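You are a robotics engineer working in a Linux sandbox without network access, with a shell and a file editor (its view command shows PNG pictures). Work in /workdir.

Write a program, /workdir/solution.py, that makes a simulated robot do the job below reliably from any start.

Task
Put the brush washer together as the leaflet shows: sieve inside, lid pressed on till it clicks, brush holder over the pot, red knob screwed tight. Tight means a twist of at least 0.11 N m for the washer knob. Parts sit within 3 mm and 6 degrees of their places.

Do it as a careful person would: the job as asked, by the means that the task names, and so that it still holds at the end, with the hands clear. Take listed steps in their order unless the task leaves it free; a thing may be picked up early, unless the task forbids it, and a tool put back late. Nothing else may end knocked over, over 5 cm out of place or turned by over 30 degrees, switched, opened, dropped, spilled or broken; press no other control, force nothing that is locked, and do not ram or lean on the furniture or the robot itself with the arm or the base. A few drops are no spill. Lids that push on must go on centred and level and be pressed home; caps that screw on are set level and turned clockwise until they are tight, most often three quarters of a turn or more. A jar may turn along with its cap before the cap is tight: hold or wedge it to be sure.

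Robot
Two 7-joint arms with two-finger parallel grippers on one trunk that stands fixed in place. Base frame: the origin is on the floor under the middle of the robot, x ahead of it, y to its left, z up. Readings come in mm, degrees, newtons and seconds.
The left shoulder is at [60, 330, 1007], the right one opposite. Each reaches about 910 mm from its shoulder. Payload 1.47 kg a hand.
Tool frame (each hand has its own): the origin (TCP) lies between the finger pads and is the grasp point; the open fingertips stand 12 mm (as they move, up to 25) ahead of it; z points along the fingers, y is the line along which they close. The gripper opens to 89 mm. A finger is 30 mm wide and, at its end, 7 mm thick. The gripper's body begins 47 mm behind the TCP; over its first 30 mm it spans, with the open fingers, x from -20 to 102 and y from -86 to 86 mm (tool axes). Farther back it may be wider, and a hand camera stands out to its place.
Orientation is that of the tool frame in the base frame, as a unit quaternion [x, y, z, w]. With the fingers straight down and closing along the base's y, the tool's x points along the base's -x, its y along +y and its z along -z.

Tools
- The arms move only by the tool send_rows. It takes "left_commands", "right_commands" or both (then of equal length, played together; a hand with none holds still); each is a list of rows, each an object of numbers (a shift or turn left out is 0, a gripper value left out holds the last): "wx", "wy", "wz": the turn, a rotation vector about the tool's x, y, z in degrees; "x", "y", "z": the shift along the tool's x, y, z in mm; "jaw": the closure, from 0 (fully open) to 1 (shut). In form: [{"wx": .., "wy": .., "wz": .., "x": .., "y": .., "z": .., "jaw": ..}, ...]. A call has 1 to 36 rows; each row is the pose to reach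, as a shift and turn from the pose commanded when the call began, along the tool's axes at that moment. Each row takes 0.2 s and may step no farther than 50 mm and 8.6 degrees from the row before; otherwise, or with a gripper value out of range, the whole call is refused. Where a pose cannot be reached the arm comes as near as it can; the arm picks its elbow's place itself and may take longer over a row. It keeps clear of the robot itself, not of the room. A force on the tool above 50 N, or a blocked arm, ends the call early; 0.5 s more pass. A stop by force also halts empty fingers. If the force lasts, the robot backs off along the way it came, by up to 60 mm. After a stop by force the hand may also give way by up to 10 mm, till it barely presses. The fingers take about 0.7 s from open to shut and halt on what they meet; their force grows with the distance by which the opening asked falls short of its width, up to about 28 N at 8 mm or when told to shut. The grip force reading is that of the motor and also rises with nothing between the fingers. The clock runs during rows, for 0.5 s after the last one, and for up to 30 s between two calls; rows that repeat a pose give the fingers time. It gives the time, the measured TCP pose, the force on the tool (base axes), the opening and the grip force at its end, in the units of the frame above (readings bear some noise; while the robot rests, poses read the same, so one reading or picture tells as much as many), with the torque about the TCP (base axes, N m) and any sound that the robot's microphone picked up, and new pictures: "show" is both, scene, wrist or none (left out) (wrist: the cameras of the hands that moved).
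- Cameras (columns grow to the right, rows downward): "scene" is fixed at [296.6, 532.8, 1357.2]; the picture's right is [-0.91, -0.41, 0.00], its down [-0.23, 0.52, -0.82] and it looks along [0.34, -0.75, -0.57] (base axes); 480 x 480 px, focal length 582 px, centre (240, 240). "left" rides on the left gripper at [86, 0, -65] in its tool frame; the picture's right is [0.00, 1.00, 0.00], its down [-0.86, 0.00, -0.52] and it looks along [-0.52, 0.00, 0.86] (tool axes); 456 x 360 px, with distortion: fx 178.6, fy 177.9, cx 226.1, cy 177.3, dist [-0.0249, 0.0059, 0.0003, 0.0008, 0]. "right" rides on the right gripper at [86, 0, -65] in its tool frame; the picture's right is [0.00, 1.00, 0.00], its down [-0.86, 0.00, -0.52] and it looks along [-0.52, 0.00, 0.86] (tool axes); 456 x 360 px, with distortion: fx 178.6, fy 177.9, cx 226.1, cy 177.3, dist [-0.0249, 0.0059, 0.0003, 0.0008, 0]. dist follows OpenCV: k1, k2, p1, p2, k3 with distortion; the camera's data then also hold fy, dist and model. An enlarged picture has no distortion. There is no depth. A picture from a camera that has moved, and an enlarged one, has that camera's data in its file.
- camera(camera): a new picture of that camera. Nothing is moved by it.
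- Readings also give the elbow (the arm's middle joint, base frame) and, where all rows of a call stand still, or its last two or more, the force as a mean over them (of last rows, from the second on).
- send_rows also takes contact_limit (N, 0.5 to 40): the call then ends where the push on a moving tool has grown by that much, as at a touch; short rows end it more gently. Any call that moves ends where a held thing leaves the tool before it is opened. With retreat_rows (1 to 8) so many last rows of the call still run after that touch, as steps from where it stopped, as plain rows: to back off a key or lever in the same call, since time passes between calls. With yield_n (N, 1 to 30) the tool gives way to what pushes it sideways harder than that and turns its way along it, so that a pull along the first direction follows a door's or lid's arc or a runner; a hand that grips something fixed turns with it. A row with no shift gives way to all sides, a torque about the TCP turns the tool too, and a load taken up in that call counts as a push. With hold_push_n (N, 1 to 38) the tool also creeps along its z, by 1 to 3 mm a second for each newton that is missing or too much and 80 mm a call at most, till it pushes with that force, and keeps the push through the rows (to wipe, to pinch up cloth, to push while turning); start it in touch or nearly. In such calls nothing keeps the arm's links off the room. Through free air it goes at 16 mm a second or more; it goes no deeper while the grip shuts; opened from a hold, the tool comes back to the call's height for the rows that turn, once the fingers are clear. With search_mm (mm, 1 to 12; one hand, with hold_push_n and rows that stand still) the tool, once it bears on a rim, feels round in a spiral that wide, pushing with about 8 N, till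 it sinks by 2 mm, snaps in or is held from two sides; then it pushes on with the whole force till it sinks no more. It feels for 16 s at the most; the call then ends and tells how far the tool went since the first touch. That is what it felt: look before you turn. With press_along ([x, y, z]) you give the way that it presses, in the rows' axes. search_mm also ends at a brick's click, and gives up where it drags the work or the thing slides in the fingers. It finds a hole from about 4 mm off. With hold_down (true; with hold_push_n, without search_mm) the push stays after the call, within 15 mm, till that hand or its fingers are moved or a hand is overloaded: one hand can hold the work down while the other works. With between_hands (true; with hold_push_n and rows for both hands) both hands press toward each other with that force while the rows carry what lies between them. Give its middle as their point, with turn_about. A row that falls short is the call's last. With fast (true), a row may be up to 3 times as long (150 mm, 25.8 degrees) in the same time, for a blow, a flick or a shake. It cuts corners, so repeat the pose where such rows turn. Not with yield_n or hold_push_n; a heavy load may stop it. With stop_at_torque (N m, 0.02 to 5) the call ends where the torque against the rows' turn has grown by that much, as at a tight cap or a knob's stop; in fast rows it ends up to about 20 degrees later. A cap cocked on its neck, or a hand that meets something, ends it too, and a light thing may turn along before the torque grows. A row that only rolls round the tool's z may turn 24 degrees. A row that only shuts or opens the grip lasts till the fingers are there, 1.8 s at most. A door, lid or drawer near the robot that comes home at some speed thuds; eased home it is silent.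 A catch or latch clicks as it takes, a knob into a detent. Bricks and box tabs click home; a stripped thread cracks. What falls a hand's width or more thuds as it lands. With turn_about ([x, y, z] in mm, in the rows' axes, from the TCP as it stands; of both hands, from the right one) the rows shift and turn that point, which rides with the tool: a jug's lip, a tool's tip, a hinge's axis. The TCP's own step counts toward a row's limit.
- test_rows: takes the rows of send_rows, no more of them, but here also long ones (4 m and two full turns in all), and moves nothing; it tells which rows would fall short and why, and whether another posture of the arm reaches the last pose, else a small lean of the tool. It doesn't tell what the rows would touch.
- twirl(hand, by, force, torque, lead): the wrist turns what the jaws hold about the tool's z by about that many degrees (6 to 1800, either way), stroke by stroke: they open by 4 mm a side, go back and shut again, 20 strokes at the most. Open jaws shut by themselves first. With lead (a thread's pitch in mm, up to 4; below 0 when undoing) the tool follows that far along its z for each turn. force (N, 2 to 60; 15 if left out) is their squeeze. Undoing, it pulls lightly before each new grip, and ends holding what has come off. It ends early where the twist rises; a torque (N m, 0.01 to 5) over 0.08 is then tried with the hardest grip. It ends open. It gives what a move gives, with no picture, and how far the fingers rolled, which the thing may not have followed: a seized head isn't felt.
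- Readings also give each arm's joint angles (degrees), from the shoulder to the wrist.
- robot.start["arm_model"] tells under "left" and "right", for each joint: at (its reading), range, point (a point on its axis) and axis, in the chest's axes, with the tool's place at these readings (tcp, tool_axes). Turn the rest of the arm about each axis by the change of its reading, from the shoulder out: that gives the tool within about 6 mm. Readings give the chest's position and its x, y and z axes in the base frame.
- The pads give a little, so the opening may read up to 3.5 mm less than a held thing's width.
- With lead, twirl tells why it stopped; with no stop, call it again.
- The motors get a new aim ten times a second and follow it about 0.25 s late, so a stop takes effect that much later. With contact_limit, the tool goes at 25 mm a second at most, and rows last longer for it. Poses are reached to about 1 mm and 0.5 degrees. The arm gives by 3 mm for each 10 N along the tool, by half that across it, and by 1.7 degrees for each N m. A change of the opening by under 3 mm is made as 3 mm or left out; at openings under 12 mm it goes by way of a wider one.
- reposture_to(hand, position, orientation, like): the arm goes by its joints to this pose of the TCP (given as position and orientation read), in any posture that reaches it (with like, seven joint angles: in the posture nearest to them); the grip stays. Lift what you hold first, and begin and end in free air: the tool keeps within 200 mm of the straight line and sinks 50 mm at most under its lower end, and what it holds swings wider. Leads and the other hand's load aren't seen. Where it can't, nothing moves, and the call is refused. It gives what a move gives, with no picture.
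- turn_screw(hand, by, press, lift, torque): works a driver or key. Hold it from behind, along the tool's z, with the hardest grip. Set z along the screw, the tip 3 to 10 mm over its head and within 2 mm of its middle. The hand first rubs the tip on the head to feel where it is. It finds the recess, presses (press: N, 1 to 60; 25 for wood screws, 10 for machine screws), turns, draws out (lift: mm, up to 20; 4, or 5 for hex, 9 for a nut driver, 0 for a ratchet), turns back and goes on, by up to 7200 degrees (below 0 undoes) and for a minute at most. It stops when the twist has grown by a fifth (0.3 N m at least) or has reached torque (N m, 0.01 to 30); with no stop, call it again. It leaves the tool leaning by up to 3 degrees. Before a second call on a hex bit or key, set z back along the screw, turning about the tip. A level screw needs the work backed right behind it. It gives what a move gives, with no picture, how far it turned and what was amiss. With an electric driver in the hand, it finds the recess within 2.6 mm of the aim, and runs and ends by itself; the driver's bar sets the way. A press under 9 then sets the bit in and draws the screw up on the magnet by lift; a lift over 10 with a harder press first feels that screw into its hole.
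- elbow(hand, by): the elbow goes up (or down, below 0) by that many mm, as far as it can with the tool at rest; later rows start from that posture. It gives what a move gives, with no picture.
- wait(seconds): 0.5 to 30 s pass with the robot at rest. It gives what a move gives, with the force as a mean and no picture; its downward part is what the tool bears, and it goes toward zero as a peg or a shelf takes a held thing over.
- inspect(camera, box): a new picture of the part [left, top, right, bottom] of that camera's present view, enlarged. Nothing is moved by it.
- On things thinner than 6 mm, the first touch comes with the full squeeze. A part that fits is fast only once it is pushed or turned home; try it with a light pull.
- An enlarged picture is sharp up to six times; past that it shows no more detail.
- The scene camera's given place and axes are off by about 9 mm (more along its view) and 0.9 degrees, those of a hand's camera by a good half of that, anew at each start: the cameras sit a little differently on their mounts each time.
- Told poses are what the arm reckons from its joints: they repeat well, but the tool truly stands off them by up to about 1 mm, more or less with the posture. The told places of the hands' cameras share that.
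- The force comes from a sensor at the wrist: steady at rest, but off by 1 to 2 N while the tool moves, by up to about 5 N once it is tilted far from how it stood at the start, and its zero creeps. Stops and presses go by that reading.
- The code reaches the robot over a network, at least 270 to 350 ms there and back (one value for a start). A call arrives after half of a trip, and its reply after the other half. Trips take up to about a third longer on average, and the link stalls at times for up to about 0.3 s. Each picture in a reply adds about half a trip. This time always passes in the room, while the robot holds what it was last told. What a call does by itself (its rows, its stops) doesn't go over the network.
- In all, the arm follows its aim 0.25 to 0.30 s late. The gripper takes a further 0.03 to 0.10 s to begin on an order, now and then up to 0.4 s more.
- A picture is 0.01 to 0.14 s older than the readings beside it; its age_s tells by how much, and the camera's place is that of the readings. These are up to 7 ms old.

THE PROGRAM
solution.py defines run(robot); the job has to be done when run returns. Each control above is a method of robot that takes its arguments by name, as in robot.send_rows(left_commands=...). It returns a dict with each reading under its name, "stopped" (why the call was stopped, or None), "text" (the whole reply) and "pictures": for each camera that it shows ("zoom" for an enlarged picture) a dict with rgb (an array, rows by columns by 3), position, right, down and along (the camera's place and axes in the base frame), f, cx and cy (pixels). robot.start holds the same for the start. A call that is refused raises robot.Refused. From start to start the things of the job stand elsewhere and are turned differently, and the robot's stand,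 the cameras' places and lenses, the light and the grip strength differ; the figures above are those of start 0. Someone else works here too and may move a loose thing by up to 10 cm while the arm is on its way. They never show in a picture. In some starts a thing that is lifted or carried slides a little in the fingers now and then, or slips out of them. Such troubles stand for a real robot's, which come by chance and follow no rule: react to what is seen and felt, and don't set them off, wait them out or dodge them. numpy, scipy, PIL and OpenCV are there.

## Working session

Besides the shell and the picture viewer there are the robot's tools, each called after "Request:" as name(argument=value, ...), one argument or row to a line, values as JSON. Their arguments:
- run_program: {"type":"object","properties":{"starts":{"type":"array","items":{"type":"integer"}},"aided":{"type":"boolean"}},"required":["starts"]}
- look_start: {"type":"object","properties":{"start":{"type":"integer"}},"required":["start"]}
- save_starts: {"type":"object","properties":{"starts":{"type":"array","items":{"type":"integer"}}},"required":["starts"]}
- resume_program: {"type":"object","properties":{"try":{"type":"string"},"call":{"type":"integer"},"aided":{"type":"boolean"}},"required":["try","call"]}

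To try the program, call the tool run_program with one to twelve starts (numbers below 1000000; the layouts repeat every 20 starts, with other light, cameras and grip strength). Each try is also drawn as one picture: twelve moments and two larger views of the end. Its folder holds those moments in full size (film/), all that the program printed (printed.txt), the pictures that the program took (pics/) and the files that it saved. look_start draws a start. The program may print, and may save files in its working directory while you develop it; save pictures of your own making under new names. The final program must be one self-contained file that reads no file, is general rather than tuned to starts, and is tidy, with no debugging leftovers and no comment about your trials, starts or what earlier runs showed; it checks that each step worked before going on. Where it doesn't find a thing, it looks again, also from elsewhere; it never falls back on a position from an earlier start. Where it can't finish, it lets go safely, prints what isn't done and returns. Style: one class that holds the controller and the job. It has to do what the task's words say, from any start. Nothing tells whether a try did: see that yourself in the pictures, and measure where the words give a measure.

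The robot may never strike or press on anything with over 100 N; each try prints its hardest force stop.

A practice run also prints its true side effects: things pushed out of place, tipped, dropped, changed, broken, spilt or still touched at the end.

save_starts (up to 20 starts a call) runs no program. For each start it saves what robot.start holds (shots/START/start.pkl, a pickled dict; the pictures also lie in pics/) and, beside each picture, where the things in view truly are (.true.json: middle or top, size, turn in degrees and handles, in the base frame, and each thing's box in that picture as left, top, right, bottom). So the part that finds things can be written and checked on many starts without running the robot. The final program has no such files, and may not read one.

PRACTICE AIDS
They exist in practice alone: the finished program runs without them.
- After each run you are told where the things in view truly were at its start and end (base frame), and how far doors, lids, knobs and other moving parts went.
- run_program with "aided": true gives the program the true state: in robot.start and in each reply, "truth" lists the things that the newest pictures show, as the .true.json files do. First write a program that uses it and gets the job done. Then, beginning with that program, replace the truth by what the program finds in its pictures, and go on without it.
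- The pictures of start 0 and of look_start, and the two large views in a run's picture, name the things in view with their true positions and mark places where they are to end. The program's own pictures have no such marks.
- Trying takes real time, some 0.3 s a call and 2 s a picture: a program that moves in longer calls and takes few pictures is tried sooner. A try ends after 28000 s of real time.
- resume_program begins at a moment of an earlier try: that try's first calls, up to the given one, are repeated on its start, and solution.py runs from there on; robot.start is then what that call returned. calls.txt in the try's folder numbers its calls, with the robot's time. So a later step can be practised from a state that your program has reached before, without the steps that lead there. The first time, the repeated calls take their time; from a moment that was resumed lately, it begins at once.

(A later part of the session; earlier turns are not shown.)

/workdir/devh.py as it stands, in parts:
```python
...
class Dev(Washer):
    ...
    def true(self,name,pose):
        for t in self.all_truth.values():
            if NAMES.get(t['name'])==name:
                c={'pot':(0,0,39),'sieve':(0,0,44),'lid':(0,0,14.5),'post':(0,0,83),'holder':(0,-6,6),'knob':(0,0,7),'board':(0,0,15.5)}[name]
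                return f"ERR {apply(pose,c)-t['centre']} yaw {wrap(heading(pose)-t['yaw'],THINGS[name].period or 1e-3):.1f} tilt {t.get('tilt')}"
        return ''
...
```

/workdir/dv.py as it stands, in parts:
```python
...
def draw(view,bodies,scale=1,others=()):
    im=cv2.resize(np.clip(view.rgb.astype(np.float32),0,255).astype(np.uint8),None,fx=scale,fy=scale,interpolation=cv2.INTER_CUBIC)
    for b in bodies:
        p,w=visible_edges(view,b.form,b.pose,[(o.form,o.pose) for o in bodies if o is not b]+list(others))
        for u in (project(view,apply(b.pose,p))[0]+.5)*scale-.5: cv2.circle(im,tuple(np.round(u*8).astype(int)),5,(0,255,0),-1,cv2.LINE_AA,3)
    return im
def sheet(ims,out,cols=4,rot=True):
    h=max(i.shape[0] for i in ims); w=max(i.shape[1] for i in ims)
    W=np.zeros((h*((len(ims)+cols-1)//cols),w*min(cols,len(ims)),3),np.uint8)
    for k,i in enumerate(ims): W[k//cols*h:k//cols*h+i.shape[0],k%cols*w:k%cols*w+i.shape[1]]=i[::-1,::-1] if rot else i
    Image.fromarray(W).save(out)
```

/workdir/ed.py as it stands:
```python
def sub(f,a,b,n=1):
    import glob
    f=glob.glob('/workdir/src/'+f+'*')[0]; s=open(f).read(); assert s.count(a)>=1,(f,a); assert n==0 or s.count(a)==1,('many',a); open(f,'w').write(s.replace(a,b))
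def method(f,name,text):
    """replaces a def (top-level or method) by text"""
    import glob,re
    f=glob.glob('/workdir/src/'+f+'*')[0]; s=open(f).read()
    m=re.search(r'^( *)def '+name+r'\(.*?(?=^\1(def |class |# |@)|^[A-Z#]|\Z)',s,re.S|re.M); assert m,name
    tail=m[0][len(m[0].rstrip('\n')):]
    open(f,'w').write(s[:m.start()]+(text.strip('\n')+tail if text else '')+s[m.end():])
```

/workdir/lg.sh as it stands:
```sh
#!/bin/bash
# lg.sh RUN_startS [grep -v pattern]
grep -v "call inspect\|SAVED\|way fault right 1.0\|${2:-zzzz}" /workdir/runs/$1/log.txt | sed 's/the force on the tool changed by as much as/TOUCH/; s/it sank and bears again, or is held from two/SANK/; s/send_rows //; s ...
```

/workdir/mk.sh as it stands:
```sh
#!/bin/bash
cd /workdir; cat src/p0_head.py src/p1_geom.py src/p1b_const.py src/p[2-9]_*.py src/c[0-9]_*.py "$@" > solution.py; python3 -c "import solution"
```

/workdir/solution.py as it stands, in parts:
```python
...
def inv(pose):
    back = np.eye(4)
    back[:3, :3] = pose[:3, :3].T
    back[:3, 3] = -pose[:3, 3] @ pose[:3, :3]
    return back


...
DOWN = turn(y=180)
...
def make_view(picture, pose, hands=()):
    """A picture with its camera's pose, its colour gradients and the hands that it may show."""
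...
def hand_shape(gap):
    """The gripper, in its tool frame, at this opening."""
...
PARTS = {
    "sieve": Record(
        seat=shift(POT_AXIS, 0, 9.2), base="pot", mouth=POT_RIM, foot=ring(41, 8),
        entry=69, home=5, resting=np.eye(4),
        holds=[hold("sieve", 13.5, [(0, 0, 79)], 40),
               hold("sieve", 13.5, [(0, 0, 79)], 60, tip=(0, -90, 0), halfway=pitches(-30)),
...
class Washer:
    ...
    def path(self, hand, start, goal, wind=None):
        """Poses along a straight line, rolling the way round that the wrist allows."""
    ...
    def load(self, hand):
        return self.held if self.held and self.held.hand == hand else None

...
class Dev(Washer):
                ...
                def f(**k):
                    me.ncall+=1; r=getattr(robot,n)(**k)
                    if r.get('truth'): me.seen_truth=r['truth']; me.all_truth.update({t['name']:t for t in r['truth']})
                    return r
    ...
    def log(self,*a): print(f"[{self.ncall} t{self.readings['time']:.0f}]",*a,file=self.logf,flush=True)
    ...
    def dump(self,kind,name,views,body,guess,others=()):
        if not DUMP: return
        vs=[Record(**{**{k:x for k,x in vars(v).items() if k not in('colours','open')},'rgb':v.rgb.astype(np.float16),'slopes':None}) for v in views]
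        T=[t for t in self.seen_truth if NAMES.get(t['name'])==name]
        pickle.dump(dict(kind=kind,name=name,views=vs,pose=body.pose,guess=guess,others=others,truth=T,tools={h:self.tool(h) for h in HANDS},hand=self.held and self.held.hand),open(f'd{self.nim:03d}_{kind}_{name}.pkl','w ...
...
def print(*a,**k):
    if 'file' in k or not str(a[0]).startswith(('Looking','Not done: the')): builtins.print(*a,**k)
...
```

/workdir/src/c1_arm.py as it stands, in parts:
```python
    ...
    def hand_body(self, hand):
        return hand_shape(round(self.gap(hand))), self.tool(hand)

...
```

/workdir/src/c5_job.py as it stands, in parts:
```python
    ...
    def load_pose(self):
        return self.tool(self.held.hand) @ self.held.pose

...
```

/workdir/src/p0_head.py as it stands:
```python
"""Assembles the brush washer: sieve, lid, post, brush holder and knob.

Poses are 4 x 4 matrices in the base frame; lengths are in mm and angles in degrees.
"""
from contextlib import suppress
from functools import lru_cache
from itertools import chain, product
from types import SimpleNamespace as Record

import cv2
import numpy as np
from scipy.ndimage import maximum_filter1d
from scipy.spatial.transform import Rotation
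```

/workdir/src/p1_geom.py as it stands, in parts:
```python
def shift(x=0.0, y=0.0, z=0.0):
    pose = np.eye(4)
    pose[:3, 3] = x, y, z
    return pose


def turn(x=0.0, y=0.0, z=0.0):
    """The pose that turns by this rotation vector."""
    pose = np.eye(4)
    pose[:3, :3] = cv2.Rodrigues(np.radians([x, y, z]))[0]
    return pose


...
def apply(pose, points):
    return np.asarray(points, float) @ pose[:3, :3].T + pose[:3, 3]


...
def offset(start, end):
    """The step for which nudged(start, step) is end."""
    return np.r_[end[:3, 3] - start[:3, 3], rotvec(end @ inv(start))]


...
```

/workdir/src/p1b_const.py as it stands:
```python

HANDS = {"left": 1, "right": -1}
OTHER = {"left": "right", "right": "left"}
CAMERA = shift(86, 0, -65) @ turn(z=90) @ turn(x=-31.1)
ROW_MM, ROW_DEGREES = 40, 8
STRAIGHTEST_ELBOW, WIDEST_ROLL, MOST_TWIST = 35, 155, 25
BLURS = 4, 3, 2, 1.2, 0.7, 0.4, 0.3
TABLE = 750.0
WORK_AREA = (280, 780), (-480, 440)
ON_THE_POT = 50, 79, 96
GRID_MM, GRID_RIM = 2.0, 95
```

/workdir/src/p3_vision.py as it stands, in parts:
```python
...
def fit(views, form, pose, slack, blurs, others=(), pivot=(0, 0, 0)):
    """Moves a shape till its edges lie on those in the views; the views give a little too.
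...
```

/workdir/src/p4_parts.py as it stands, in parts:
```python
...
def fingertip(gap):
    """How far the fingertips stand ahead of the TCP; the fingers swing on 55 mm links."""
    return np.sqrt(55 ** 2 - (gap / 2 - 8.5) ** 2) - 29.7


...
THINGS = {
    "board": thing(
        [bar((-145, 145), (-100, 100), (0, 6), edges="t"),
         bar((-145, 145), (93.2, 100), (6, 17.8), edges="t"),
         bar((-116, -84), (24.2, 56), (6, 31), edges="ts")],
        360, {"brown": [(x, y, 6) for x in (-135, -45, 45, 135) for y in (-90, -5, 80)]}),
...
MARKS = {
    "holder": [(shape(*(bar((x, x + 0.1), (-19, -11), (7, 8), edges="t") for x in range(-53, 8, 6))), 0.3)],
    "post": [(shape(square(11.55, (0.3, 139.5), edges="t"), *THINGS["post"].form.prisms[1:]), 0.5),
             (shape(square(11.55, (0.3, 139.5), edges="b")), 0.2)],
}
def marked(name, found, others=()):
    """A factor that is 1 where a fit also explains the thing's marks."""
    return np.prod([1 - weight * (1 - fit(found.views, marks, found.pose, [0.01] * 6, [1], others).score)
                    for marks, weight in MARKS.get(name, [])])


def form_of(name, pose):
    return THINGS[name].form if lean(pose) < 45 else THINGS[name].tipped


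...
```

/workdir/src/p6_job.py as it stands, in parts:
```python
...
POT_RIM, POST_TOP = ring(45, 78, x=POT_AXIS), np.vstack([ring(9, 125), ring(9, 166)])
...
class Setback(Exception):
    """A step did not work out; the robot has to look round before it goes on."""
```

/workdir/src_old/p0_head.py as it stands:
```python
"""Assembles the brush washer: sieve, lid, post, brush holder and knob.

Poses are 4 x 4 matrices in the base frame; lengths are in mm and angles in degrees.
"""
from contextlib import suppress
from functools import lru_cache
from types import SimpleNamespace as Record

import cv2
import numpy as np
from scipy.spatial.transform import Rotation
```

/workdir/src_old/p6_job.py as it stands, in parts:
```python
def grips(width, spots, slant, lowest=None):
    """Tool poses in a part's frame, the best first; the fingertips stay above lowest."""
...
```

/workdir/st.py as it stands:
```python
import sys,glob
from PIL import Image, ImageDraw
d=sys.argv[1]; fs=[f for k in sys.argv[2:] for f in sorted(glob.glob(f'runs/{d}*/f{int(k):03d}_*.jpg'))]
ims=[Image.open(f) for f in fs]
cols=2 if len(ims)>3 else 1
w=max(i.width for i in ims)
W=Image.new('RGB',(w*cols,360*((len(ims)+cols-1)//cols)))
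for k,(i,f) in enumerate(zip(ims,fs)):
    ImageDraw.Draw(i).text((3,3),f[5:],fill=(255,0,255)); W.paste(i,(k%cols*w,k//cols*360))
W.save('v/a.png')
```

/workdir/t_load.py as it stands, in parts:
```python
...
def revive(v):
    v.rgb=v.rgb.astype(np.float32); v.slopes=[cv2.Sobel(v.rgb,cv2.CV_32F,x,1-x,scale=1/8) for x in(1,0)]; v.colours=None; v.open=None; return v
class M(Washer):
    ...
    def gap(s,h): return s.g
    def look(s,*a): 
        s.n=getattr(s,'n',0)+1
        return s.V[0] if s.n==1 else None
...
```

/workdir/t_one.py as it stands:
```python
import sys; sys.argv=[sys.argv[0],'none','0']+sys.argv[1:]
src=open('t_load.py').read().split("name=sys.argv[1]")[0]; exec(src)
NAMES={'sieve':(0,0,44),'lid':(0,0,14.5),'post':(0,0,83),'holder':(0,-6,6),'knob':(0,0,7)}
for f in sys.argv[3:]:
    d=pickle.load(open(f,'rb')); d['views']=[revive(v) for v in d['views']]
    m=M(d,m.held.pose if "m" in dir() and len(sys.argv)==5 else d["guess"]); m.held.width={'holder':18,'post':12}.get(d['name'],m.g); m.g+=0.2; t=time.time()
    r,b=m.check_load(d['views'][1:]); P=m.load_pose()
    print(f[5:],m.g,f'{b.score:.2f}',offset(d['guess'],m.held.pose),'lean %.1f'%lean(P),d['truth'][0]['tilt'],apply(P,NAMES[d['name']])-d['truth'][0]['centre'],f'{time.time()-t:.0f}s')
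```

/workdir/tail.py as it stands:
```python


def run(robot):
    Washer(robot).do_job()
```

```bash
cd /workdir && python3 sm.py 035
```

```text
035_start133
   [82 t158] held 0.79 [5.9, -0.8, 2.8, 0.3, 3.5, 0.2]
   [87 t168] held 0.86 [-6.0, 0.3, -1.5, -0.1, -2.6, -0.2]
   [109 t224] SETBACK something is in the way of the fingers
   [206 t577] END ['sieve', 'lid', 'post', 'holder', 'knob'] True
035_start134
   [82 t153] held 0.85 [8.5, 0.0, 0.4, -0.0, 4.5, -0.1]
   [87 t163] held 0.40 [11.3, -0.2, 19.9, 0.0, 5.3, -0.2]
   [93 t186] SETBACK nothing takes the post
   [106 t198] held 0.43 [16.0, 3.1, -5.2, -1.2, 8.2, 0.3]
   [112 t220] SETBACK nothing takes the post
   [119 t223] plan post left cost 2 take held put 519.3,190.3,903.9 y-85.6 l162.2 RELAY 518.8,199.9,756.0 y93.9 l0.0 0.0s
   [122 t231] held 0.44 [-3.0, -1.1, 3.4, 0.4, -1.1, -0.0]
   [127 t253] call send_rows left {'heard': 'thud'} at 519.7,189.0,892.9 y-85.7 l163.2 gap 36.5
   [132 t258] SETBACK no way to move the post
   [142 t297] recognise post f25 s0.59 l91.4/90 ERR  1.54 25.62 10.92
   [147 t330] SETBACK no way to move the post
   [156 t367] recognise post f28 s0.48 l89.9/90 ERR -269.2  -209.93    6.04
   [162 t405] recognise post NONE 7s
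   [166 t420] SETBACK no way to move the post
   [180 t493] SETBACK no way to move the post
   [189 t530] recognise post NONE 17s
   [194 t564] SETBACK no way to move the post
   [203 t603] recognise post f37 s0.50 l88.0/90 ERR -269.03 -233.58    2.04
   [208 t638] recognise post NONE 9s
   [213 t656] SETBACK no way to move the post
   [214 t688] END ['sieve', 'lid'] False
035_start135
   [137 t275] held 0.54 [-1.6, 0.1, 1.8, -0.2, 0.3, -0.1]
   [144 t289] held 0.59 [0.3, 0.0, -0.2, -0.2, -0.1, -0.1]
   [179 t509] END ['sieve', 'lid', 'post', 'holder', 'knob'] True
035_start136
   [81 t153] held 0.83 [8.0, 0.2, 1.1, -0.1, 4.3, -0.1]
   [86 t163] held 0.85 [-8.4, -0.0, 0.2, -0.0, -3.8, 0.1]
   [117 t233] held 0.88 [0.3, -0.1, 3.7, 0.1, 4.5, 0.1]
   [181 t504] END ['sieve', 'lid', 'post', 'holder', 'knob'] True
035_start137
   [81 t163] held 0.84 [5.9, -0.2, 4.1, 0.1, 3.5, -0.1]
   [86 t172] held 0.88 [-5.3, -0.0, -2.9, -0.0, -2.5, -0.1]
   [103 t210] pin holder f23 s0.67 l0.0/16 ERR -1.89  0.18 -0.17
   [109 t224] held 0.78 [-0.8, -0.2, -5.7, -0.1, -8.2, 0.2]
   [115 t234] held 0.91 [0.1, -0.0, 2.7, 0.0, 4.1, -0.0]
   [137 t274] held 0.57 [-0.5, -0.2, 1.2, 0.2, -1.1, 0.0]
   [177 t492] END ['sieve', 'lid', 'post', 'holder', 'knob'] True
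035_start138
   [81 t171] held 0.75 [3.8, -0.6, 3.9, 0.2, 2.7, 0.0]
   [86 t182] held 0.85 [-3.7, 1.0, -3.8, -0.5, -2.5, -0.2]
   [142 t305] held 0.64 [2.6, 0.2, 2.6, -0.1, 8.2, -0.1]
   [183 t534] END ['sieve', 'lid', 'post', 'holder', 'knob'] True
035_start139
   [106 t207] held 0.77 [0.2, 0.4, -0.3, -4.0, 0.3, 0.2]
   [176 t494] END ['sieve', 'lid', 'post', 'holder', 'knob'] True
035_start140
   [50 t97] held 0.65 [0.2, -0.2, 18.7, -0.1, 0.0, -0.0]
   [51 t99] call send_rows right the held thing left the tool at 596.9,-57.7,816.7 y59.7 l179.5 gap 0.0 h -56.1
   [54 t103] SETBACK the lid has slipped
   [78 t163] SETBACK the fingers missed the lid
   [131 t278] held 0.78 [4.4, 1.4, 3.4, -0.7, 2.8, -0.2]
   [132 t284] call send_rows right the held thing left the tool at 609.0,-135.7,976.4 y2.8 l161.7 gap 0.0 h 88.5
   [132 t284] SETBACK the post has slipped
   [190 t460] INSERT post False h 36.7 [ 2.45 -2.04 36.73 -0.28 -0.69 1.17]
   [197 t465] held 0.91 [-0.3, -1.8, -4.3, 0.6, -1.5, 0.7]
   [248 t566] call send_rows right the held thing left the tool at 670.4,-133.6,923.1 y-8.1 l166.2 gap 0.0 h -18.0
   [248 t566] SETBACK the knob has slipped
   [267 t610] recognise knob f53 s0.72 l59.4/90 ERR -1.65 -6.54 -0.16
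   [272 t621] plan knob right cost 25 take 659.7,-123.6,782.7 y77.3 l180.0 put 626.6,-53.9,793.0 y30.0 l150.0 RELAY 629.4,-40.8,775.8
   [300 t684] held 0.67 [0.8, 0.3, 1.1, 0.0, 3.1, 0.1]
   [341 t930] END ['sieve', 'lid', 'post', 'holder', 'knob'] True
```

```bash
cd /workdir && W=190 ./lg.sh 035_start134 | awk -F'[][ ]' '$2>74 && $2<146' | cut -c1-185; python3 st.py 035_start134 17 18 20
```

```text
[76 t142] measure post f15 score 0.89 n277 520.9,202.5,755.7 y-86.6 l0.2 moved [ 1.8 0.6 -0.3 -0.2 -0.3 -3.1] ERR [ 0.59 -0.47 -0.3 ] yaw -0.6 tilt 0
[76 t142] pin post f16 score 0.89 n277 520.9,202.5,755.7 y-86.8 l0.2 moved [ 0.3 -0. 0. -0. -0.2 -0.2] ERR [ 0.59 -0.47 -0.3 ] yaw -0.8 tilt 0
[76 t142] plan post left cost 7 take 520.4,202.6,884.0 y-86.8 l179.8 put 506.8,-108.7,886.2 y-167.9 l180.0 0.0s
[82 t153] held f17 score 0.85 n153 moved [ 8.5 0. 0.4 -0. 4.5 -0.1] ERR [-0.78 -2.33 -1.54] yaw -0.8 tilt 0
[87 t163] held f18 score 0.40 n274 moved [11.3 -0.2 19.9 0. 5.3 -0.2] ERR [-31.66 -6.97 -0.29] yaw 0.1 tilt 16
[87 t163] pin pot f19 score 0.94 n354 517.6,-167.9,750.0 y102.4 l0.1 moved [-0.6 -6.3 0. -0.1 -0. 0.3] ERR [-0.37 0.17 0.01] yaw -0.6 tilt 0
[93 t186] SETBACK nothing takes the post joints [16.8, -37.2, -30.6, 128.9, -18.0, 84.9, -126.4] [32.9, 31.3, 19.3, 88.4, -21.7, 58.6, -107.6]
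[100 t189] survey board 485.8,97.4,750.0 y-86.1 l0.0 | pot 516.9,-167.7,750.0 y102.2 l0.0 | holder 424.3,155.7,756.6 y-86.1 l2.3 | knob 568.0,17.0,756.4 y-3.9 l3.1 | sieve 521.0,-184.3,
[100 t189] plan post left cost 5 take held put 500.3,-115.7,908.2 y-167.7 l170.4 0.0s
[106 t198] held f20 score 0.43 n357 moved [16. 3.1 -5.2 -1.2 8.2 0.3] ERR [-36.53 -6.94 -1.7 ] yaw -0.6 tilt 21
[106 t198] pin pot f21 score 0.95 n394 517.0,-168.0,750.0 y102.2 l0.1 moved [ 0.2 -0.3 -0. -0.1 0. -0. ] ERR [-0.96 0.04 -0.02] yaw -0.8 tilt 0
[112 t220] SETBACK nothing takes the post joints [16.8, -37.2, -30.6, 128.9, -18.0, 84.9, -126.4] [37.0, 27.8, 15.8, 95.2, -29.1, 52.0, -100.0]
[119 t223] survey board 485.8,97.4,750.0 y-86.1 l0.0 | pot 516.7,-168.4,750.0 y102.3 l0.0 | holder 424.3,155.7,756.6 y-86.1 l2.3 | knob 568.0,17.0,756.4 y-3.9 l3.1 | sieve 520.9,-184.9,
[119 t223] plan post left cost 2 take held put 519.3,190.3,903.9 y-85.6 l162.2 RELAY 518.8,199.9,756.0 y93.9 l0.0 0.0s
[122 t231] held f22 score 0.44 n269 moved [-3. -1.1 3.4 0.4 -1.1 -0. ] ERR [ 2.1 -33.48 -8.75] yaw -1.1 tilt 29
[126 t252] INSERT post True h -13.6 [ 1.04 -0.22 -13.6 0.07 -0.22 -0.11]
[127 t253] call left {'heard': 'thud'} F [-0.2, -0.5, 0.3] at 519.7,189.0,892.9 y-85.7 l163.2 gap 36.5
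[132 t258] measure post f23 score 0.22 n183 519.6,194.3,755.7 y-86.7 l6.4 moved [ 0.8 -5.5 -0.3 0.9 6.4 -0.5] ERR [-82.2 16.03 82.2 ] yaw -21.7 tilt 90
[132 t258] recognise post f24 score 0.85 rank 0.75 632.8,256.7,755.9 y-9.4 l90.9 ERR [ 1.46 -0.72 -1.47] yaw -34.4 tilt 90 5s
[132 t258] SETBACK no way to move the post joints [16.8, -37.2, -30.6, 128.9, -18.0, 84.9, -126.4] [13.9, 0.8, -1.4, 126.1, 0.5, 53.1, -48.0]
[135 t294] call reposture_to right F [-0.1, -0.1, -0.1] at 349.5,-469.6,1060.7 y119.8 l179.7 gap 76.0
[142 t297] recognise post f25 score 0.59 rank 0.31 591.5,122.4,768.9 y-19.6 l91.4 ERR [ 1.54 25.62 10.92] yaw -44.6 tilt 90 15s
[142 t297] survey board 485.3,97.9,750.0 y-86.0 l0.0 | pot 517.2,-167.1,750.0 y102.5 l0.0 | holder 423.7,156.2,756.3 y-85.9 l1.4 | knob 568.3,17.4,756.3 y-4.0 l2.5 | sieve 521.4,-183.6,
```

View /workdir/v/a.png

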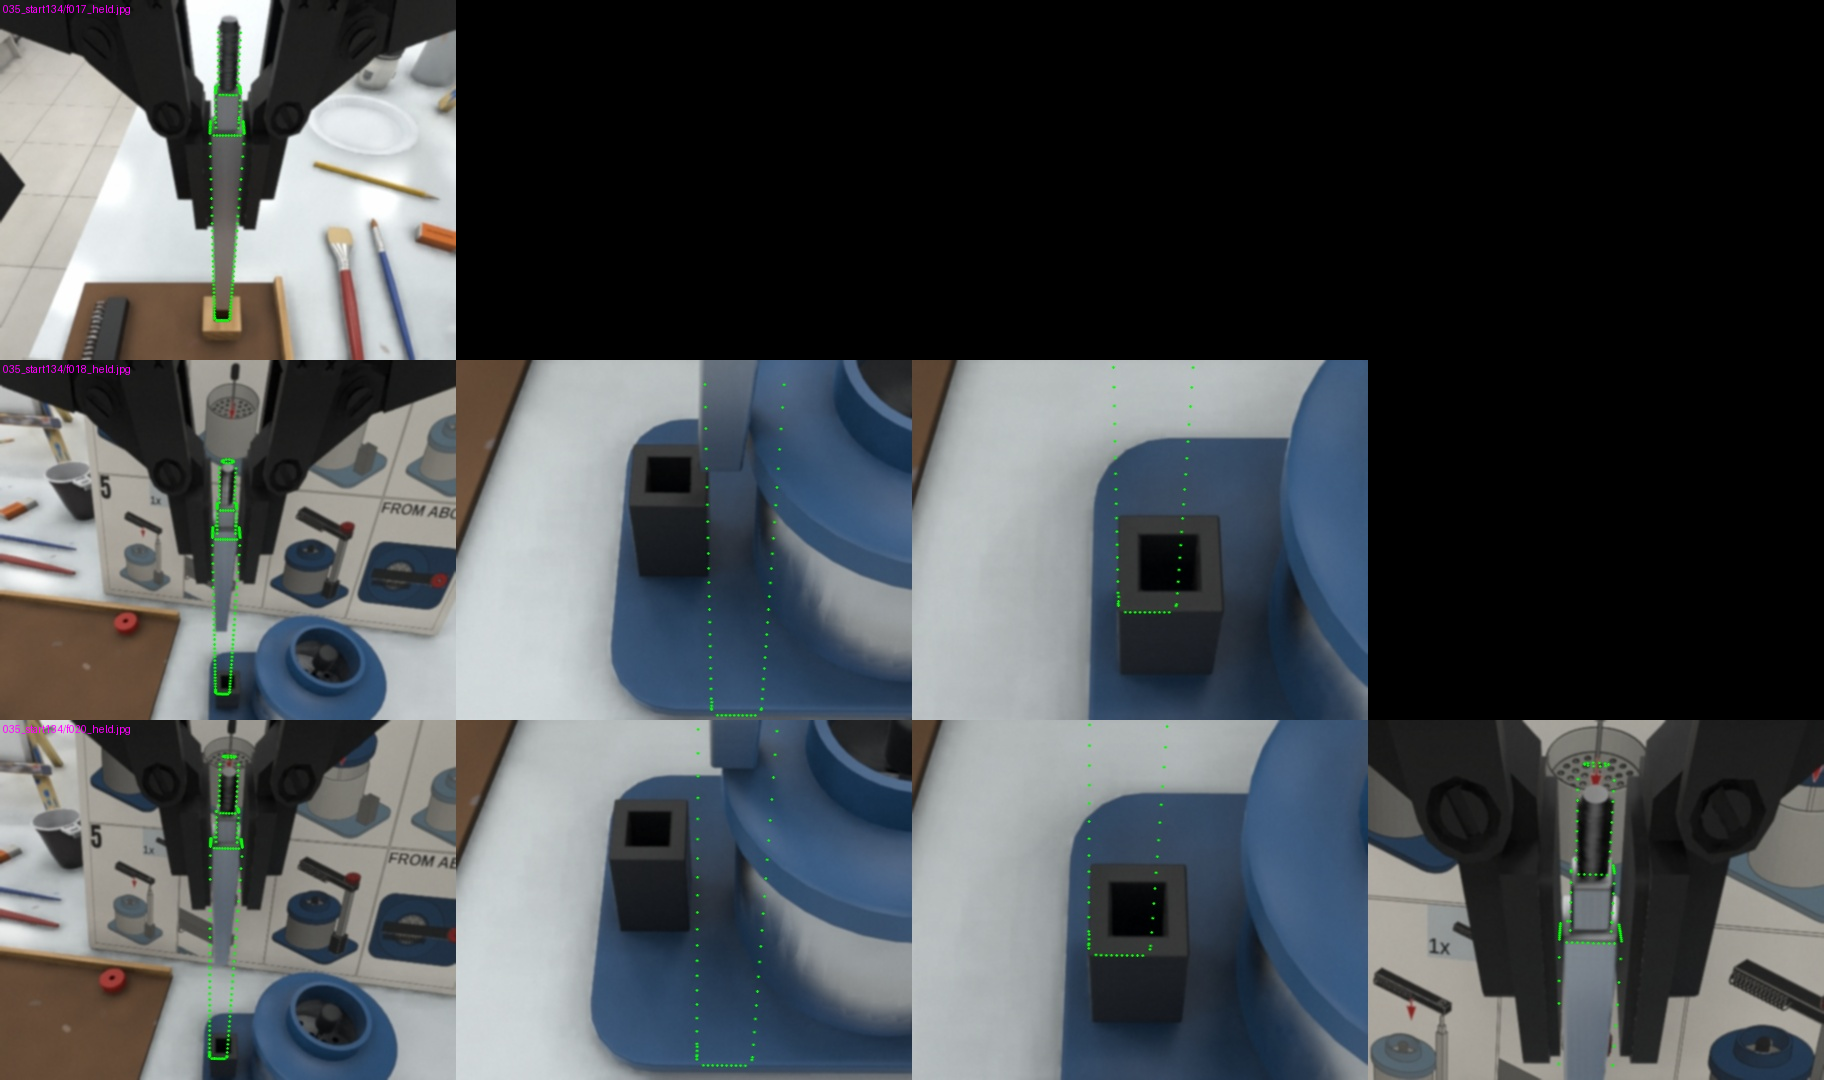

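```bash
cd /workdir && grep -n "" runs/035_start134/calls.txt | sed -n '80,84p' | cut -c1-150; ls runs/035_start134/pics | sed -n '40,60p' | tr '\n' ' '; cat > mkheld.py <<'EOF'
"""rebuilds the first in-hand view of the post from a run's pictures, as a dump"""
import sys,glob,pickle,json,re,os
import solution
from solution import *
from PIL import Image
for d in sorted(glob.glob('runs/03[3-5]_*')):
    L=open(d+'/log.txt').read().split('\n'); on=False
    for l in L:
        if 'plan post' in l: on=True; hand=l.split()[4]; take=l
        m=re.match(r'\[(\d+) .*?\] held f(\d+)',l)
        if on and m: break
    n=int(m[1]); f=f'{d}/pics/{n:03d}_zoom'
    if not os.path.exists(f+'.png'): print('none',f); continue
    st=pickle.load(open(d+'/state_before_post.pkl','rb')); mount=st['mount'][hand]
    j=json.load(open(f+'.json')); j['rgb']=np.array(Image.open(f+'.png').convert('RGB'))
    v=make_view(j,mount,[(hand_shape(12),np.eye(4))]); v.slack=(.01,.01); v.slopes=None; v.colours=None; v.rgb=v.rgb.astype(np.float16)
    g=inv(PARTS['post'].holds[0].grips[0].pose)
    pickle.dump(dict(name='post',views=[v],pose=g,guess=g,truth=[],tools={hand:DOWN},hand=hand),open(f'{d}/first_post.pkl','wb'))
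    print(d,n,l.split('moved')[1][:36])
EOF
./mk.sh tail.py; python3 mkheld.py
```

```text
80:80 151.3 s send_rows
81:81 152.6 s send_rows
82:82 153.0 s inspect
83:83 160.6 s send_rows
84:84 161.0 s inspect
062_zoom.png 065_zoom.json 065_zoom.png 068_zoom.json 068_zoom.png 069_zoom.json 069_zoom.png 085_zoom.json 085_zoom.png 087_zoom.json 087_zoom.png 093_zoom.json 093_zoom.png 096_zoom.json 096_zoom.png 103_zoom.json 103_zoom.png 106_zoom.json 106_zoom.png 109_zoom.json 109_zoom.png none runs/033_start121/pics/101_zoom
none runs/033_start123/pics/094_zoom
none runs/033_start13/pics/124_zoom
none runs/033_start3/pics/093_zoom
none runs/034_start125/pics/082_zoom
none runs/034_start126/pics/104_zoom
none runs/034_start127/pics/104_zoom
none runs/034_start128/pics/080_zoom
none runs/034_start129/pics/082_zoom
none runs/034_start130/pics/080_zoom
none runs/034_start131/pics/082_zoom
none runs/034_start132/pics/080_zoom
none runs/035_start133/pics/082_zoom
none runs/035_start134/pics/082_zoom
none runs/035_start135/pics/082_zoom
none runs/035_start136/pics/081_zoom
none runs/035_start137/pics/081_zoom
none runs/035_start138/pics/081_zoom
none runs/035_start139/pics/077_zoom
none runs/035_start140/pics/131_zoom
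```

```bash
cd /workdir && python3 - <<'EOF'
s=open('mkheld.py').read()
s=s.replace("f=f'{d}/pics/{n:03d}_zoom'","k=sum('inspect' in c for c in open(d+'/calls.txt').read().split('\\n')[:n]); f=sorted(glob.glob(d+'/pics/*_zoom.png'))[k-1][:-4]")
open('mkheld.py','w').write(s)
EOF
python3 mkheld.py; cat > t_first.py <<'EOF'
src=open('t_load.py').read().split("name=sys.argv[1]")[0]; exec(src)
for f in sorted(glob.glob('runs/*/first_post.pkl')):
    d=pickle.load(open(f,'rb')); d['views']=[revive(v) for v in d['views']]
    g=d['guess']; pv=apply(inv(g),(0,0,17)); out=[]
    for tilt,bl in (0,BLURS[2:]),(0,BLURS[4:]),(5,BLURS[2:]):
        pads=shift(z=17); G=pads@turn(y=tilt)@inv(pads)@g
        t=fit(d['views'],THINGS['post'].form,G,[0.8,0.4,2,0.5,2.5,0.5],bl,pivot=pv)
        out.append(f"{t.score:.2f} {[round(float(fit(t.views,mk,t.pose,[.01]*6,[1]).score),2) for mk,w in MARKS['post']]} {offset(g,t.pose)[[0,2,4]]}")
    print(f[5:17],*out,sep=' | ')
EOF
python3 t_first.py
```

```text
runs/033_start121 101  [ 0.4 -0.3  0.3  0.1  1.   0.1] ERR
runs/033_start123 94  [-0.1  0.2 -0.3 -0.2  0.5 -0.3] ERR
runs/033_start13 124  [ 7.3  1.1  1.8 -0.4  3.7 -0.1] ERR
runs/033_start3 93  [ 7.7  0.6  0.5 -0.3  4.5  0.1] ERR
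runs/034_start125 82  [ 0.3 -0.3 -0.4  0.2  0.4  0. ] ERR
runs/034_start126 104  [ 1.4  0.1  0.4 -0.1  1.6 -0.4] ERR
runs/034_start127 104  [-0.3 -0.1  0.5  0.1  0.7 -0. ] ERR
runs/034_start128 80  [ 0.7 -0.1  0.2 -0.   0.7 -0.2] ERR
runs/034_start129 82  [ 0.2  0.2  0.1 -0.   0.5  0. ] ERR
runs/034_start130 80  [ 4.4  0.3  3.  -0.1  2.8 -0.1] ERR
runs/034_start131 82  [ 0.5  0.4  0.1 -0.1  0.8  0.1] ERR
runs/034_start132 80  [ 4.2  0.1  4.1 -0.   2.8  0. ] ERR
runs/035_start133 82  [ 5.9 -0.8  2.8  0.3  3.5  0.2] ERR
runs/035_start134 82  [ 8.5  0.   0.4 -0.   4.5 -0.1] ERR
runs/035_start135 82  [-1.4  0.7  0.6  0.  -0.  -0.5] ERR
runs/035_start136 81  [ 8.   0.2  1.1 -0.1  4.3 -0.1] ERR
runs/035_start137 81  [ 5.9 -0.2  4.1  0.1  3.5 -0.1] ERR
runs/035_start138 81  [ 3.8 -0.6  3.9  0.2  2.7  0. ] ERR
runs/035_start139 77  [ 0.2  0.2 -0.2 -0.1  0.5  0.1] ERR
runs/035_start140 131  [ 4.4  1.4  3.4 -0.7  2.8 -0.2] ERR
033_start121 | 0.89 [0.92, 1.0] [0.3 0.1 1. ] | 0.89 [0.92, 1.0] [0.3 0.1 1. ] | 0.93 [0.91, 1.0] [8.7 1.  5. ]
033_start123 | 0.85 [0.95, 0.7] [-0.5  0.4  0.3] | 0.85 [0.95, 0.7] [-0.5  0.4  0.3] | 0.94 [0.97, 1.0] [7.8 1.9 4.6]
033_start13/ | 0.75 [0.92, 0.81] [-6.1  1.3 -2.9] | 0.64 [0.84, 0.62] [-0.5  1.1 -0.3] | 0.62 [0.9, 0.62] [3.  2.1 1. ]
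033_start3/f | 0.85 [0.94, 1.0] [-0.3 -0.   0.6] | 0.81 [0.93, 1.0] [-0.3  0.1  0.6] | 0.89 [0.96, 1.0] [8.1 0.7 4.6]
034_start125 | 0.72 [0.96, 0.27] [ 9.1 -0.4  4.9] | 0.70 [0.93, 0.31] [ 9.1 -0.2  5.1] | 0.85 [0.99, 0.81] [20.9 -1.  11.3]
034_start126 | 0.76 [0.95, 0.35] [12.3 -0.2  7. ] | 0.78 [0.94, 0.5] [10.4 -0.2  5.5] | 0.85 [1.0, 0.4] [17.7 -0.4  9.7]
034_start127 | 0.86 [0.93, 1.0] [-0.3  1.4  0.7] | 0.86 [0.93, 1.0] [-0.3  1.4  0.7] | 0.90 [0.92, 1.0] [8.8 2.4 5.1]
034_start128 | 0.91 [0.96, 0.94] [1.8 0.2 1.1] | 0.91 [0.96, 0.94] [1.8 0.2 1.1] | 0.91 [0.96, 1.0] [9.7 1.1 4.9]
034_start129 | 0.91 [0.97, 0.92] [-0.1 -0.   0.4] | 0.91 [0.97, 0.92] [-0.1 -0.   0.4] | 0.94 [0.96, 0.92] [8.7 1.  4.7]
034_start130 | 0.52 [0.84, 0.83] [-3.6  3.9 -1.5] | 0.44 [0.67, 0.83] [-2.8  2.2 -1.2] | 0.46 [0.68, 0.0] [17.1 -3.2  9.4]
034_start131 | 0.94 [0.95, 0.92] [1.4 0.  1.2] | 0.94 [0.95, 0.92] [1.4 0.  1.2] | 0.92 [0.95, 1.0] [10.5  0.7  5.5]
034_start132 | 0.52 [0.65, 0.83] [-1.5  4.2 -1. ] | 0.45 [0.66, 0.83] [-0.7  2.6 -0.4] | 0.46 [0.71, 0.0] [15.3 -2.5  8.5]
035_start133 | 0.80 [0.9, 0.6] [-5.9  2.7 -3. ] | 0.60 [0.85, 0.3] [-2.7  2.1 -1. ] | 0.53 [0.9, 0.3] [4.8 3.9 2.1]
035_start134 | 0.91 [0.95, 1.0] [8.6 0.8 4.4] | 0.85 [0.97, 0.69] [0.1 0.2 0.4] | 0.90 [0.95, 1.0] [8.6 0.9 4.4]
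035_start135 | 0.41 [0.81, 0.0] [-8.8  0.4 -4.7] | 0.31 [0.45, 0.0] [0.5 0.2 0.4] | 0.45 [0.61, 0.0] [2.8 0.1 1.4]
035_start136 | 0.88 [0.94, 1.0] [7.6 1.  4.1] | 0.85 [0.94, 0.83] [-0.1  0.4  0.5] | 0.88 [0.94, 1.0] [7.6 1.1 4.1]
035_start137 | 0.77 [0.91, 0.83] [-5.2  2.4 -2.8] | 0.71 [0.86, 0.83] [-0.1  2.2  0.2] | 0.72 [0.92, 0.83] [-0.5  3.3 -0.6]
035_start138 | 0.53 [0.77, 0.0] [-0.4  3.7 -0.3] | 0.47 [0.78, 0.0] [-0.   3.7 -0.1] | 0.53 [0.74, 0.0] [10.7 -2.3  5.6]
035_start139 | 0.88 [0.92, 0.94] [0.1 0.1 0.4] | 0.88 [0.92, 0.94] [0.1 0.1 0.4] | 0.84 [0.94, 1.0] [8.6 1.5 4.7]
035_start140 | 0.35 [0.64, 0.0] [-1.1  1.7 -0.8] | 0.28 [0.59, 0.0] [ 0.1  1.1 -0.1] | 0.37 [0.58, 0.0] [12.4 -3.3  6.5]
```

```bash
cd /workdir && python3 - <<'EOF'
import json,glob
for f in sorted(glob.glob('shots/*/pics/*scene.true.json'))[:20]:
    T=json.load(open(f)); T=T if isinstance(T,list) else T.get('things',T)
    D={t['name']:t for t in T}
    if 'brush washer leaflet' in D and 'washer parts board' in D:
        l,b,p=D['brush washer leaflet'],D['washer parts board'],D['brush washer pot']
        print(l['size'],l['centre'][0]-b['centre'][0],l['centre'][1]-b['centre'][1],l['centre'][1]-p['centre'][1],end=' | ')
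EOF
python3 - <<'EOF'
import sys; sys.path.insert(0,'/workdir')
from ed import *
method('c4','check_load','''
    def check_load(self, views=()):
        """Measures how the part lies in the fingers now; it may have slid down or swung in them.

        A pose has to beat the known one, by more in a single view, whose background may mislead.
        """
        load, hand_form = self.held, self.hand_body(self.held.hand)[0]
        form, tool = form_of(load.name, self.load_pose()), self.tool(load.hand)
        level = turn(y=-np.degrees(np.arctan2(-tool[2, 0], -tool[2, 2])))
        handicap = 0.04 if views else 0.12
        views = [self.look(load.hand, apply(self.load_pose(), form.cloud), 14), *views]
        if load.name == "post" and load.name in self.astray:
            views.append(self.look(load.hand, apply(self.load_pose(), POST_TOP)))
        riding = [Record(**{**vars(view), "pose": level @ self.mount[load.hand], "hands": [(hand_form, level)],
                            "slack": (0.01, 0.01)}) for view in views if view]
        pose, pads = level @ load.pose, level @ shift(z=fingertip(load.gap) - 8)
        overlap = apply(level, hand_form.cloud)[:, 2].max() - apply(pose, form.cloud)[:, 2].min()
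        askew = load.name == "holder" and self.gap(load.hand) > load.width + 0.25
        slack = [0.8, 0.4, 2, 4 if askew else 0.5, 2.5, 0.5, 0.04 if load.name == "lid" else 1e-4]

        def attempt(roll, tilt, slide, blurs=BLURS[2:]):
            guess = shift(z=slide) @ pads @ turn(roll, tilt) @ inv(pads) @ pose
            trial = fit(riding, form, guess, slack, blurs, pivot=apply(inv(pose), pads[:3, 3]))
            change = np.linalg.norm(apply(trial.pose - pose, form.cloud), axis=1).max()
            trial.score *= trial.seen / (trial.seen + 10)
            trial.rank = trial.score * (marked("post", trial) if load.name == "post" else 1)
            trial.rank -= handicap * min(change / 6, 1)
            return trial

        best = attempt(0, 0, 0, BLURS[4:])
        for tilts, enough in ((0,), 0.78), ((-5, 5, -10, 10), 0.72), ((-15, 15, -20, 20, -26, 26), 0.55):
            if best.rank < enough:
                starts = product((0, -9, 9) if askew else [0], tilts, np.arange(0, max(overlap, 1), 4))
                best = max(best, *(attempt(*start) for start in starts), key=lambda trial: trial.rank)
        if best.score < 0.35:
            raise Setback(f"the {load.name} is not to be seen in the fingers")
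        load.pose, load.gap = inv(level) @ best.pose, self.gap(load.hand)
        return riding, best
''')
EOF
./mk.sh tail.py; python3 t_one.py runs/035_start134/d018_held_post.pkl; python3 t_one.py runs/035_start134/d020_held_post.pkl; cat > t_first.py <<'EOF'
src=open('t_load.py').read().split("name=sys.argv[1]")[0]; exec(src)
for f in sorted(glob.glob('runs/*/first_post.pkl')):
    d=pickle.load(open(f,'rb')); d['views']=[revive(v) for v in d['views']]
    m=M(d,d['guess']); t=time.time()
    try: r,b=m.check_load()
    except Setback: continue
    print(f[5:17],f'{b.score:.2f} {b.rank:.2f}',offset(d['guess'],m.held.pose),f'{time.time()-t:.0f}s')
EOF
python3 t_first.py
```

```text
[420.0, 193.0, 265.0] 243.0 -243.0 21.0 | [420.0, 193.0, 265.0] 233.0 -296.0 10.0 | [420.0, 193.0, 265.0] 232.0 -238.0 52.0 | [420.0, 193.0, 265.0] 234.0 -230.0 32.0 | [420.0, 193.0, 265.0] 224.0 -289.0 -53.0 | [420.0, 193.0, 265.0] 225.0 -281.0 11.0 | [420.0, 193.0, 265.0] 231.0 -264.0 39.0 | [420.0, 193.0, 265.0] 240.0 -283.0 19.0 | [420.0, 193.0, 265.0] 239.0 -272.0 27.0 | [420.0, 193.0, 265.0] 239.0 -282.0 42.0 | [420.0, 193.0, 265.0] 222.0 -268.0 25.0 | 035_start134/d018_held_post.pkl 12.2 0.43 [-46.8   2.4   3.4  -0.9 -24.7  -0.1] lean 24.7 16 [-17.9  -2.6  13.4] 14s
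035_start134/d020_held_post.pkl 12.2 0.50 [ 67.9   1.1 -32.3  -0.4  32.6   0.3] lean 32.8 21 [-58.5 -12.8   4.2] 13s
033_start121 0.84 0.75 [ 0.2  0.4  0.4 -0.2  1.1  0.1] 1s
033_start123 0.87 0.73 [ 7.7 -0.4  2.2  0.2  4.7 -0.6] 1s
033_start13/ 0.77 0.63 [-14.2   0.8  -0.6  -0.3  -6.7  -0.1] 4s
033_start3/f 0.80 0.73 [-0.3 -0.5 -0.   0.2  0.6  0. ] 1s
034_start125 0.81 0.64 [21.  -0.4 -0.9  0.2 11.4  0. ] 4s
034_start126 0.87 0.72 [22.2  0.2 -0.9  0.  11.8 -0.3] 3s
034_start127 0.81 0.73 [-0.3 -0.4  1.4  0.3  0.7 -0.1] 1s
034_start128 0.85 0.79 [ 1.8  0.2  0.2 -0.1  1.1  0. ] 0s
034_start129 0.85 0.80 [-0.1  0.3 -0.  -0.1  0.4  0. ] 0s
034_start130 0.62 0.46 [-36.6   0.7  -6.8  -0.3 -17.9  -0. ] 7s
034_start131 0.88 0.80 [ 1.4 -0.1  0.   0.1  1.2  0.1] 0s
034_start132 0.60 0.42 [-37.3  -0.3  -5.3   0.1 -17.8   0. ] 7s
035_start133 0.80 0.64 [-13.9  -0.6   0.6   0.2  -6.9   0.1] 4s
035_start134 0.80 0.72 [ 0.1  0.1  0.2 -0.1  0.4 -0. ] 3s
035_start135 0.53 0.31 [-50.5   0.7 -13.5  -0.3 -26.1  -0.2] 7s
035_start136 0.79 0.71 [-0.2  0.2  0.3 -0.1  0.5 -0.1] 3s
035_start137 0.80 0.65 [-13.9  -0.1   1.3   0.1  -6.6  -0.1] 3s
035_start138 0.57 0.41 [-35.8  -0.9  -7.6   0.3 -18.1   0. ] 7s
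035_start139 0.82 0.75 [ 0.1 -0.   0.1 -0.   0.4  0.1] 1s
035_start140 0.69 0.54 [-36.5   1.2  -5.5  -0.5 -17.9  -0.1] 9s
```

```bash
cd /workdir && cat > t_x.py <<'EOF'
import sys
src=open('t_load.py').read().split("name=sys.argv[1]")[0]; exec(src)
import dv
f=sys.argv[1]
d=pickle.load(open(f,'rb')); d['views']=[revive(v) for v in d['views']]
tool=d['tools'][d['hand']]; level=d['views'][0].hands[0][1]; t=d['truth'][0]
print(t, level[:3,:3])
c=apply(level@inv(tool),t['centre']); print('centre in level frame',c, 'guess centre',apply(level@d['guess'],(0,0,83)),offset(DOWN,level@d['guess']))
ims=[]
for tilt in -t['tilt'],t['tilt']:
    G=shift(*c)@turn(y=tilt)@DOWN@shift(z=-83)
    b=fit(d['views'],THINGS['post'].form,G,[2,1,2,1,2.5,1],BLURS[2:],pivot=(0,0,120))
    print(tilt,b.score,b.seen,marked('post',b),offset(G,b.pose),'top of square',apply(b.pose,(0,0,139.5)),'foot',b.pose[:3,3])
    ims+=[dv.draw(v,[b]) for v in d['views']]
dv.sheet(ims,'v/a.png',len(d['views']))
EOF
python3 t_x.py runs/035_start134/d018_held_post.pkl
```

```text
{'name': 'washer post', 'centre': [537.0, -103.0, 885.0], 'size': [12.0, 12.0, 166.0], 'yaw': -168.0, 'tilt': 16, 'foot_top_z': [803.0, 966.0]} [[ 1.    0.   -0.08]
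 [ 0.    1.    0.  ]
 [ 0.08  0.    1.  ]]
centre in level frame [-31.36   0.2   67.1 ] guess centre [-1.11  0.23 46.3 ] [ -1.1    0.65 129.3   -0.29   0.01   0.2 ]
-16 0.7251184834123223 211 0.8656354515050166 [ 0.7   1.6  -0.13 -0.74 -0.06 -0.14] top of square [-14.96  -0.03  12.71] foot [-53.54   1.8  146.75]
16 0.3407079646017699 226 0.6611016949152543 [-1.2   5.12 -1.43 -2.49  0.46  0.87] top of square [-49.16  -1.1   11.81] foot [ -9.68   5.31 145.45]
```

View /workdir/v/a.png

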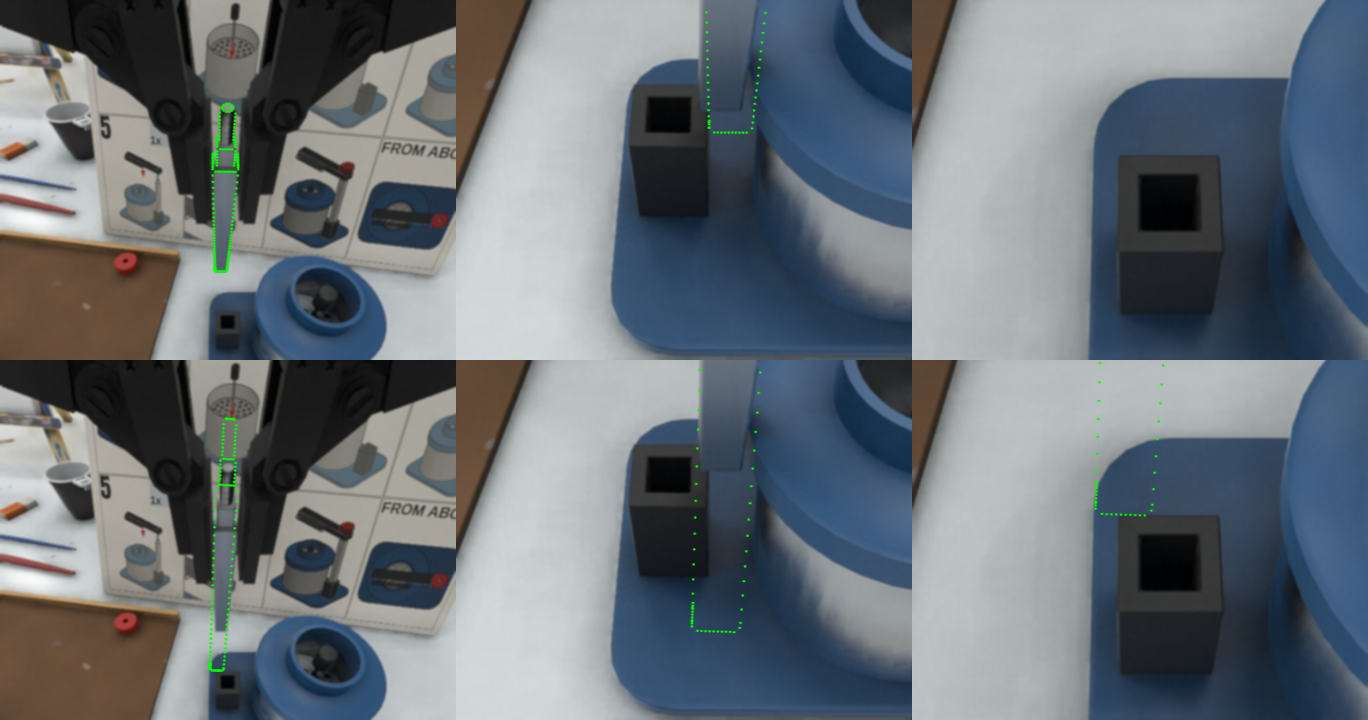

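```bash
cd /workdir && python3 - <<'EOF'
from ed import *
method('c4','check_load','''
    def check_load(self, views=()):
        """Measures how the part lies in the fingers now; it may have slid or swung in them.

        A new pose has to beat the known one; by more in a single view, whose background may mislead.
        """
        load, hand_form = self.held, self.hand_body(self.held.hand)[0]
        form, tool = form_of(load.name, self.load_pose()), self.tool(load.hand)
        level = turn(y=-np.degrees(np.arctan2(-tool[2, 0], -tool[2, 2])))
        handicap = 0.04 if views else 0.12
        views = [self.look(load.hand, apply(self.load_pose(), form.cloud), 14), *views]
        if load.name == "post" and load.name in self.astray:
            views.append(self.look(load.hand, apply(self.load_pose(), POST_TOP)))
        riding = [Record(**{**vars(view), "pose": level @ self.mount[load.hand], "hands": [(hand_form, level)],
                            "slack": (0.01, 0.01)}) for view in views if view]
        pose, pads = level @ load.pose, level @ shift(z=fingertip(load.gap) - 8)
        overlap = max(apply(level, hand_form.cloud)[:, 2].max() - apply(pose, form.cloud)[:, 2].min(), 1)
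        askew = load.name == "holder" and self.gap(load.hand) > load.width + 0.25
        slack = [0.8, 0.4, 2, 4 if askew else 0.5, 2.5, 0.5, 0.04 if load.name == "lid" else 1e-4]

        def guesses(sideways, step, tilts):
            moves = product(sideways, np.arange(0, overlap, step), (0, -9, 9) if askew else [0], tilts)
            return [shift(x, 0, z) @ pads @ turn(roll, tilt) @ inv(pads) @ pose for x, z, roll, tilt in moves]

        def ranked(starts, views, slack, blurs):
            trials = [fit(views, form, start, slack, blurs, pivot=apply(inv(start), pads[:3, 3]))
                      for start in starts]
            for trial in trials:
                change = np.linalg.norm(apply(trial.pose - pose, form.cloud), axis=1).max()
                trial.score *= trial.seen / (trial.seen + 10)
                trial.rank = trial.score * (marked("post", trial) if load.name == "post" else 1)
                trial.rank -= handicap * min(change / 6, 1) + 0.001 * change
            return sorted(trials, key=lambda trial: -trial.rank)

        best = ranked([pose], riding, slack, BLURS[4:])[0]
        for tilts, enough in ([0], 0.78), ((-5, 5, -10, 10), 0.72), (None, 0.5):
            if best.rank < enough:
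                if tilts:
                    starts = guesses([0], 4, tilts)
                else:
                    starts = guesses(range(-14, 15, 7), 6, range(-24, 25, 6))
                    starts = [trial.pose for trial in ranked(starts, riding[:1], [4, *slack[1:]], BLURS[1:4])[:8]]
                best = max(best, ranked(starts, riding, slack, BLURS[2:])[0], key=lambda trial: trial.rank)
        if best.score < 0.35:
            raise Setback(f"the {load.name} is not to be seen in the fingers")
        load.pose, load.gap = inv(level) @ best.pose, self.gap(load.hand)
        return riding, best
''')
EOF
./mk.sh tail.py; python3 t_one.py runs/035_start134/d018_held_post.pkl; python3 t_one.py runs/035_start134/d020_held_post.pkl;  python3 t_one.py runs/035_start134/d022_held_post.pkl
```

```text
035_start134/d018_held_post.pkl 12.2 0.67 [-49.9   1.1  19.   -0.4 -16.9   0. ] lean 16.9 16 [-3.2 -0.1  2. ] 22s
035_start134/d020_held_post.pkl 12.2 0.81 [-62.    1.1   1.4  -0.4 -21.   -0.1] lean 20.8 21 [-0.6  0.   0. ] 18s
035_start134/d022_held_post.pkl 12.2 0.85 [-77.4  -2.5   5.7   1.  -29.4   0. ] lean 29.2 29 [ 0.3 -1.   1. ] 15s
```

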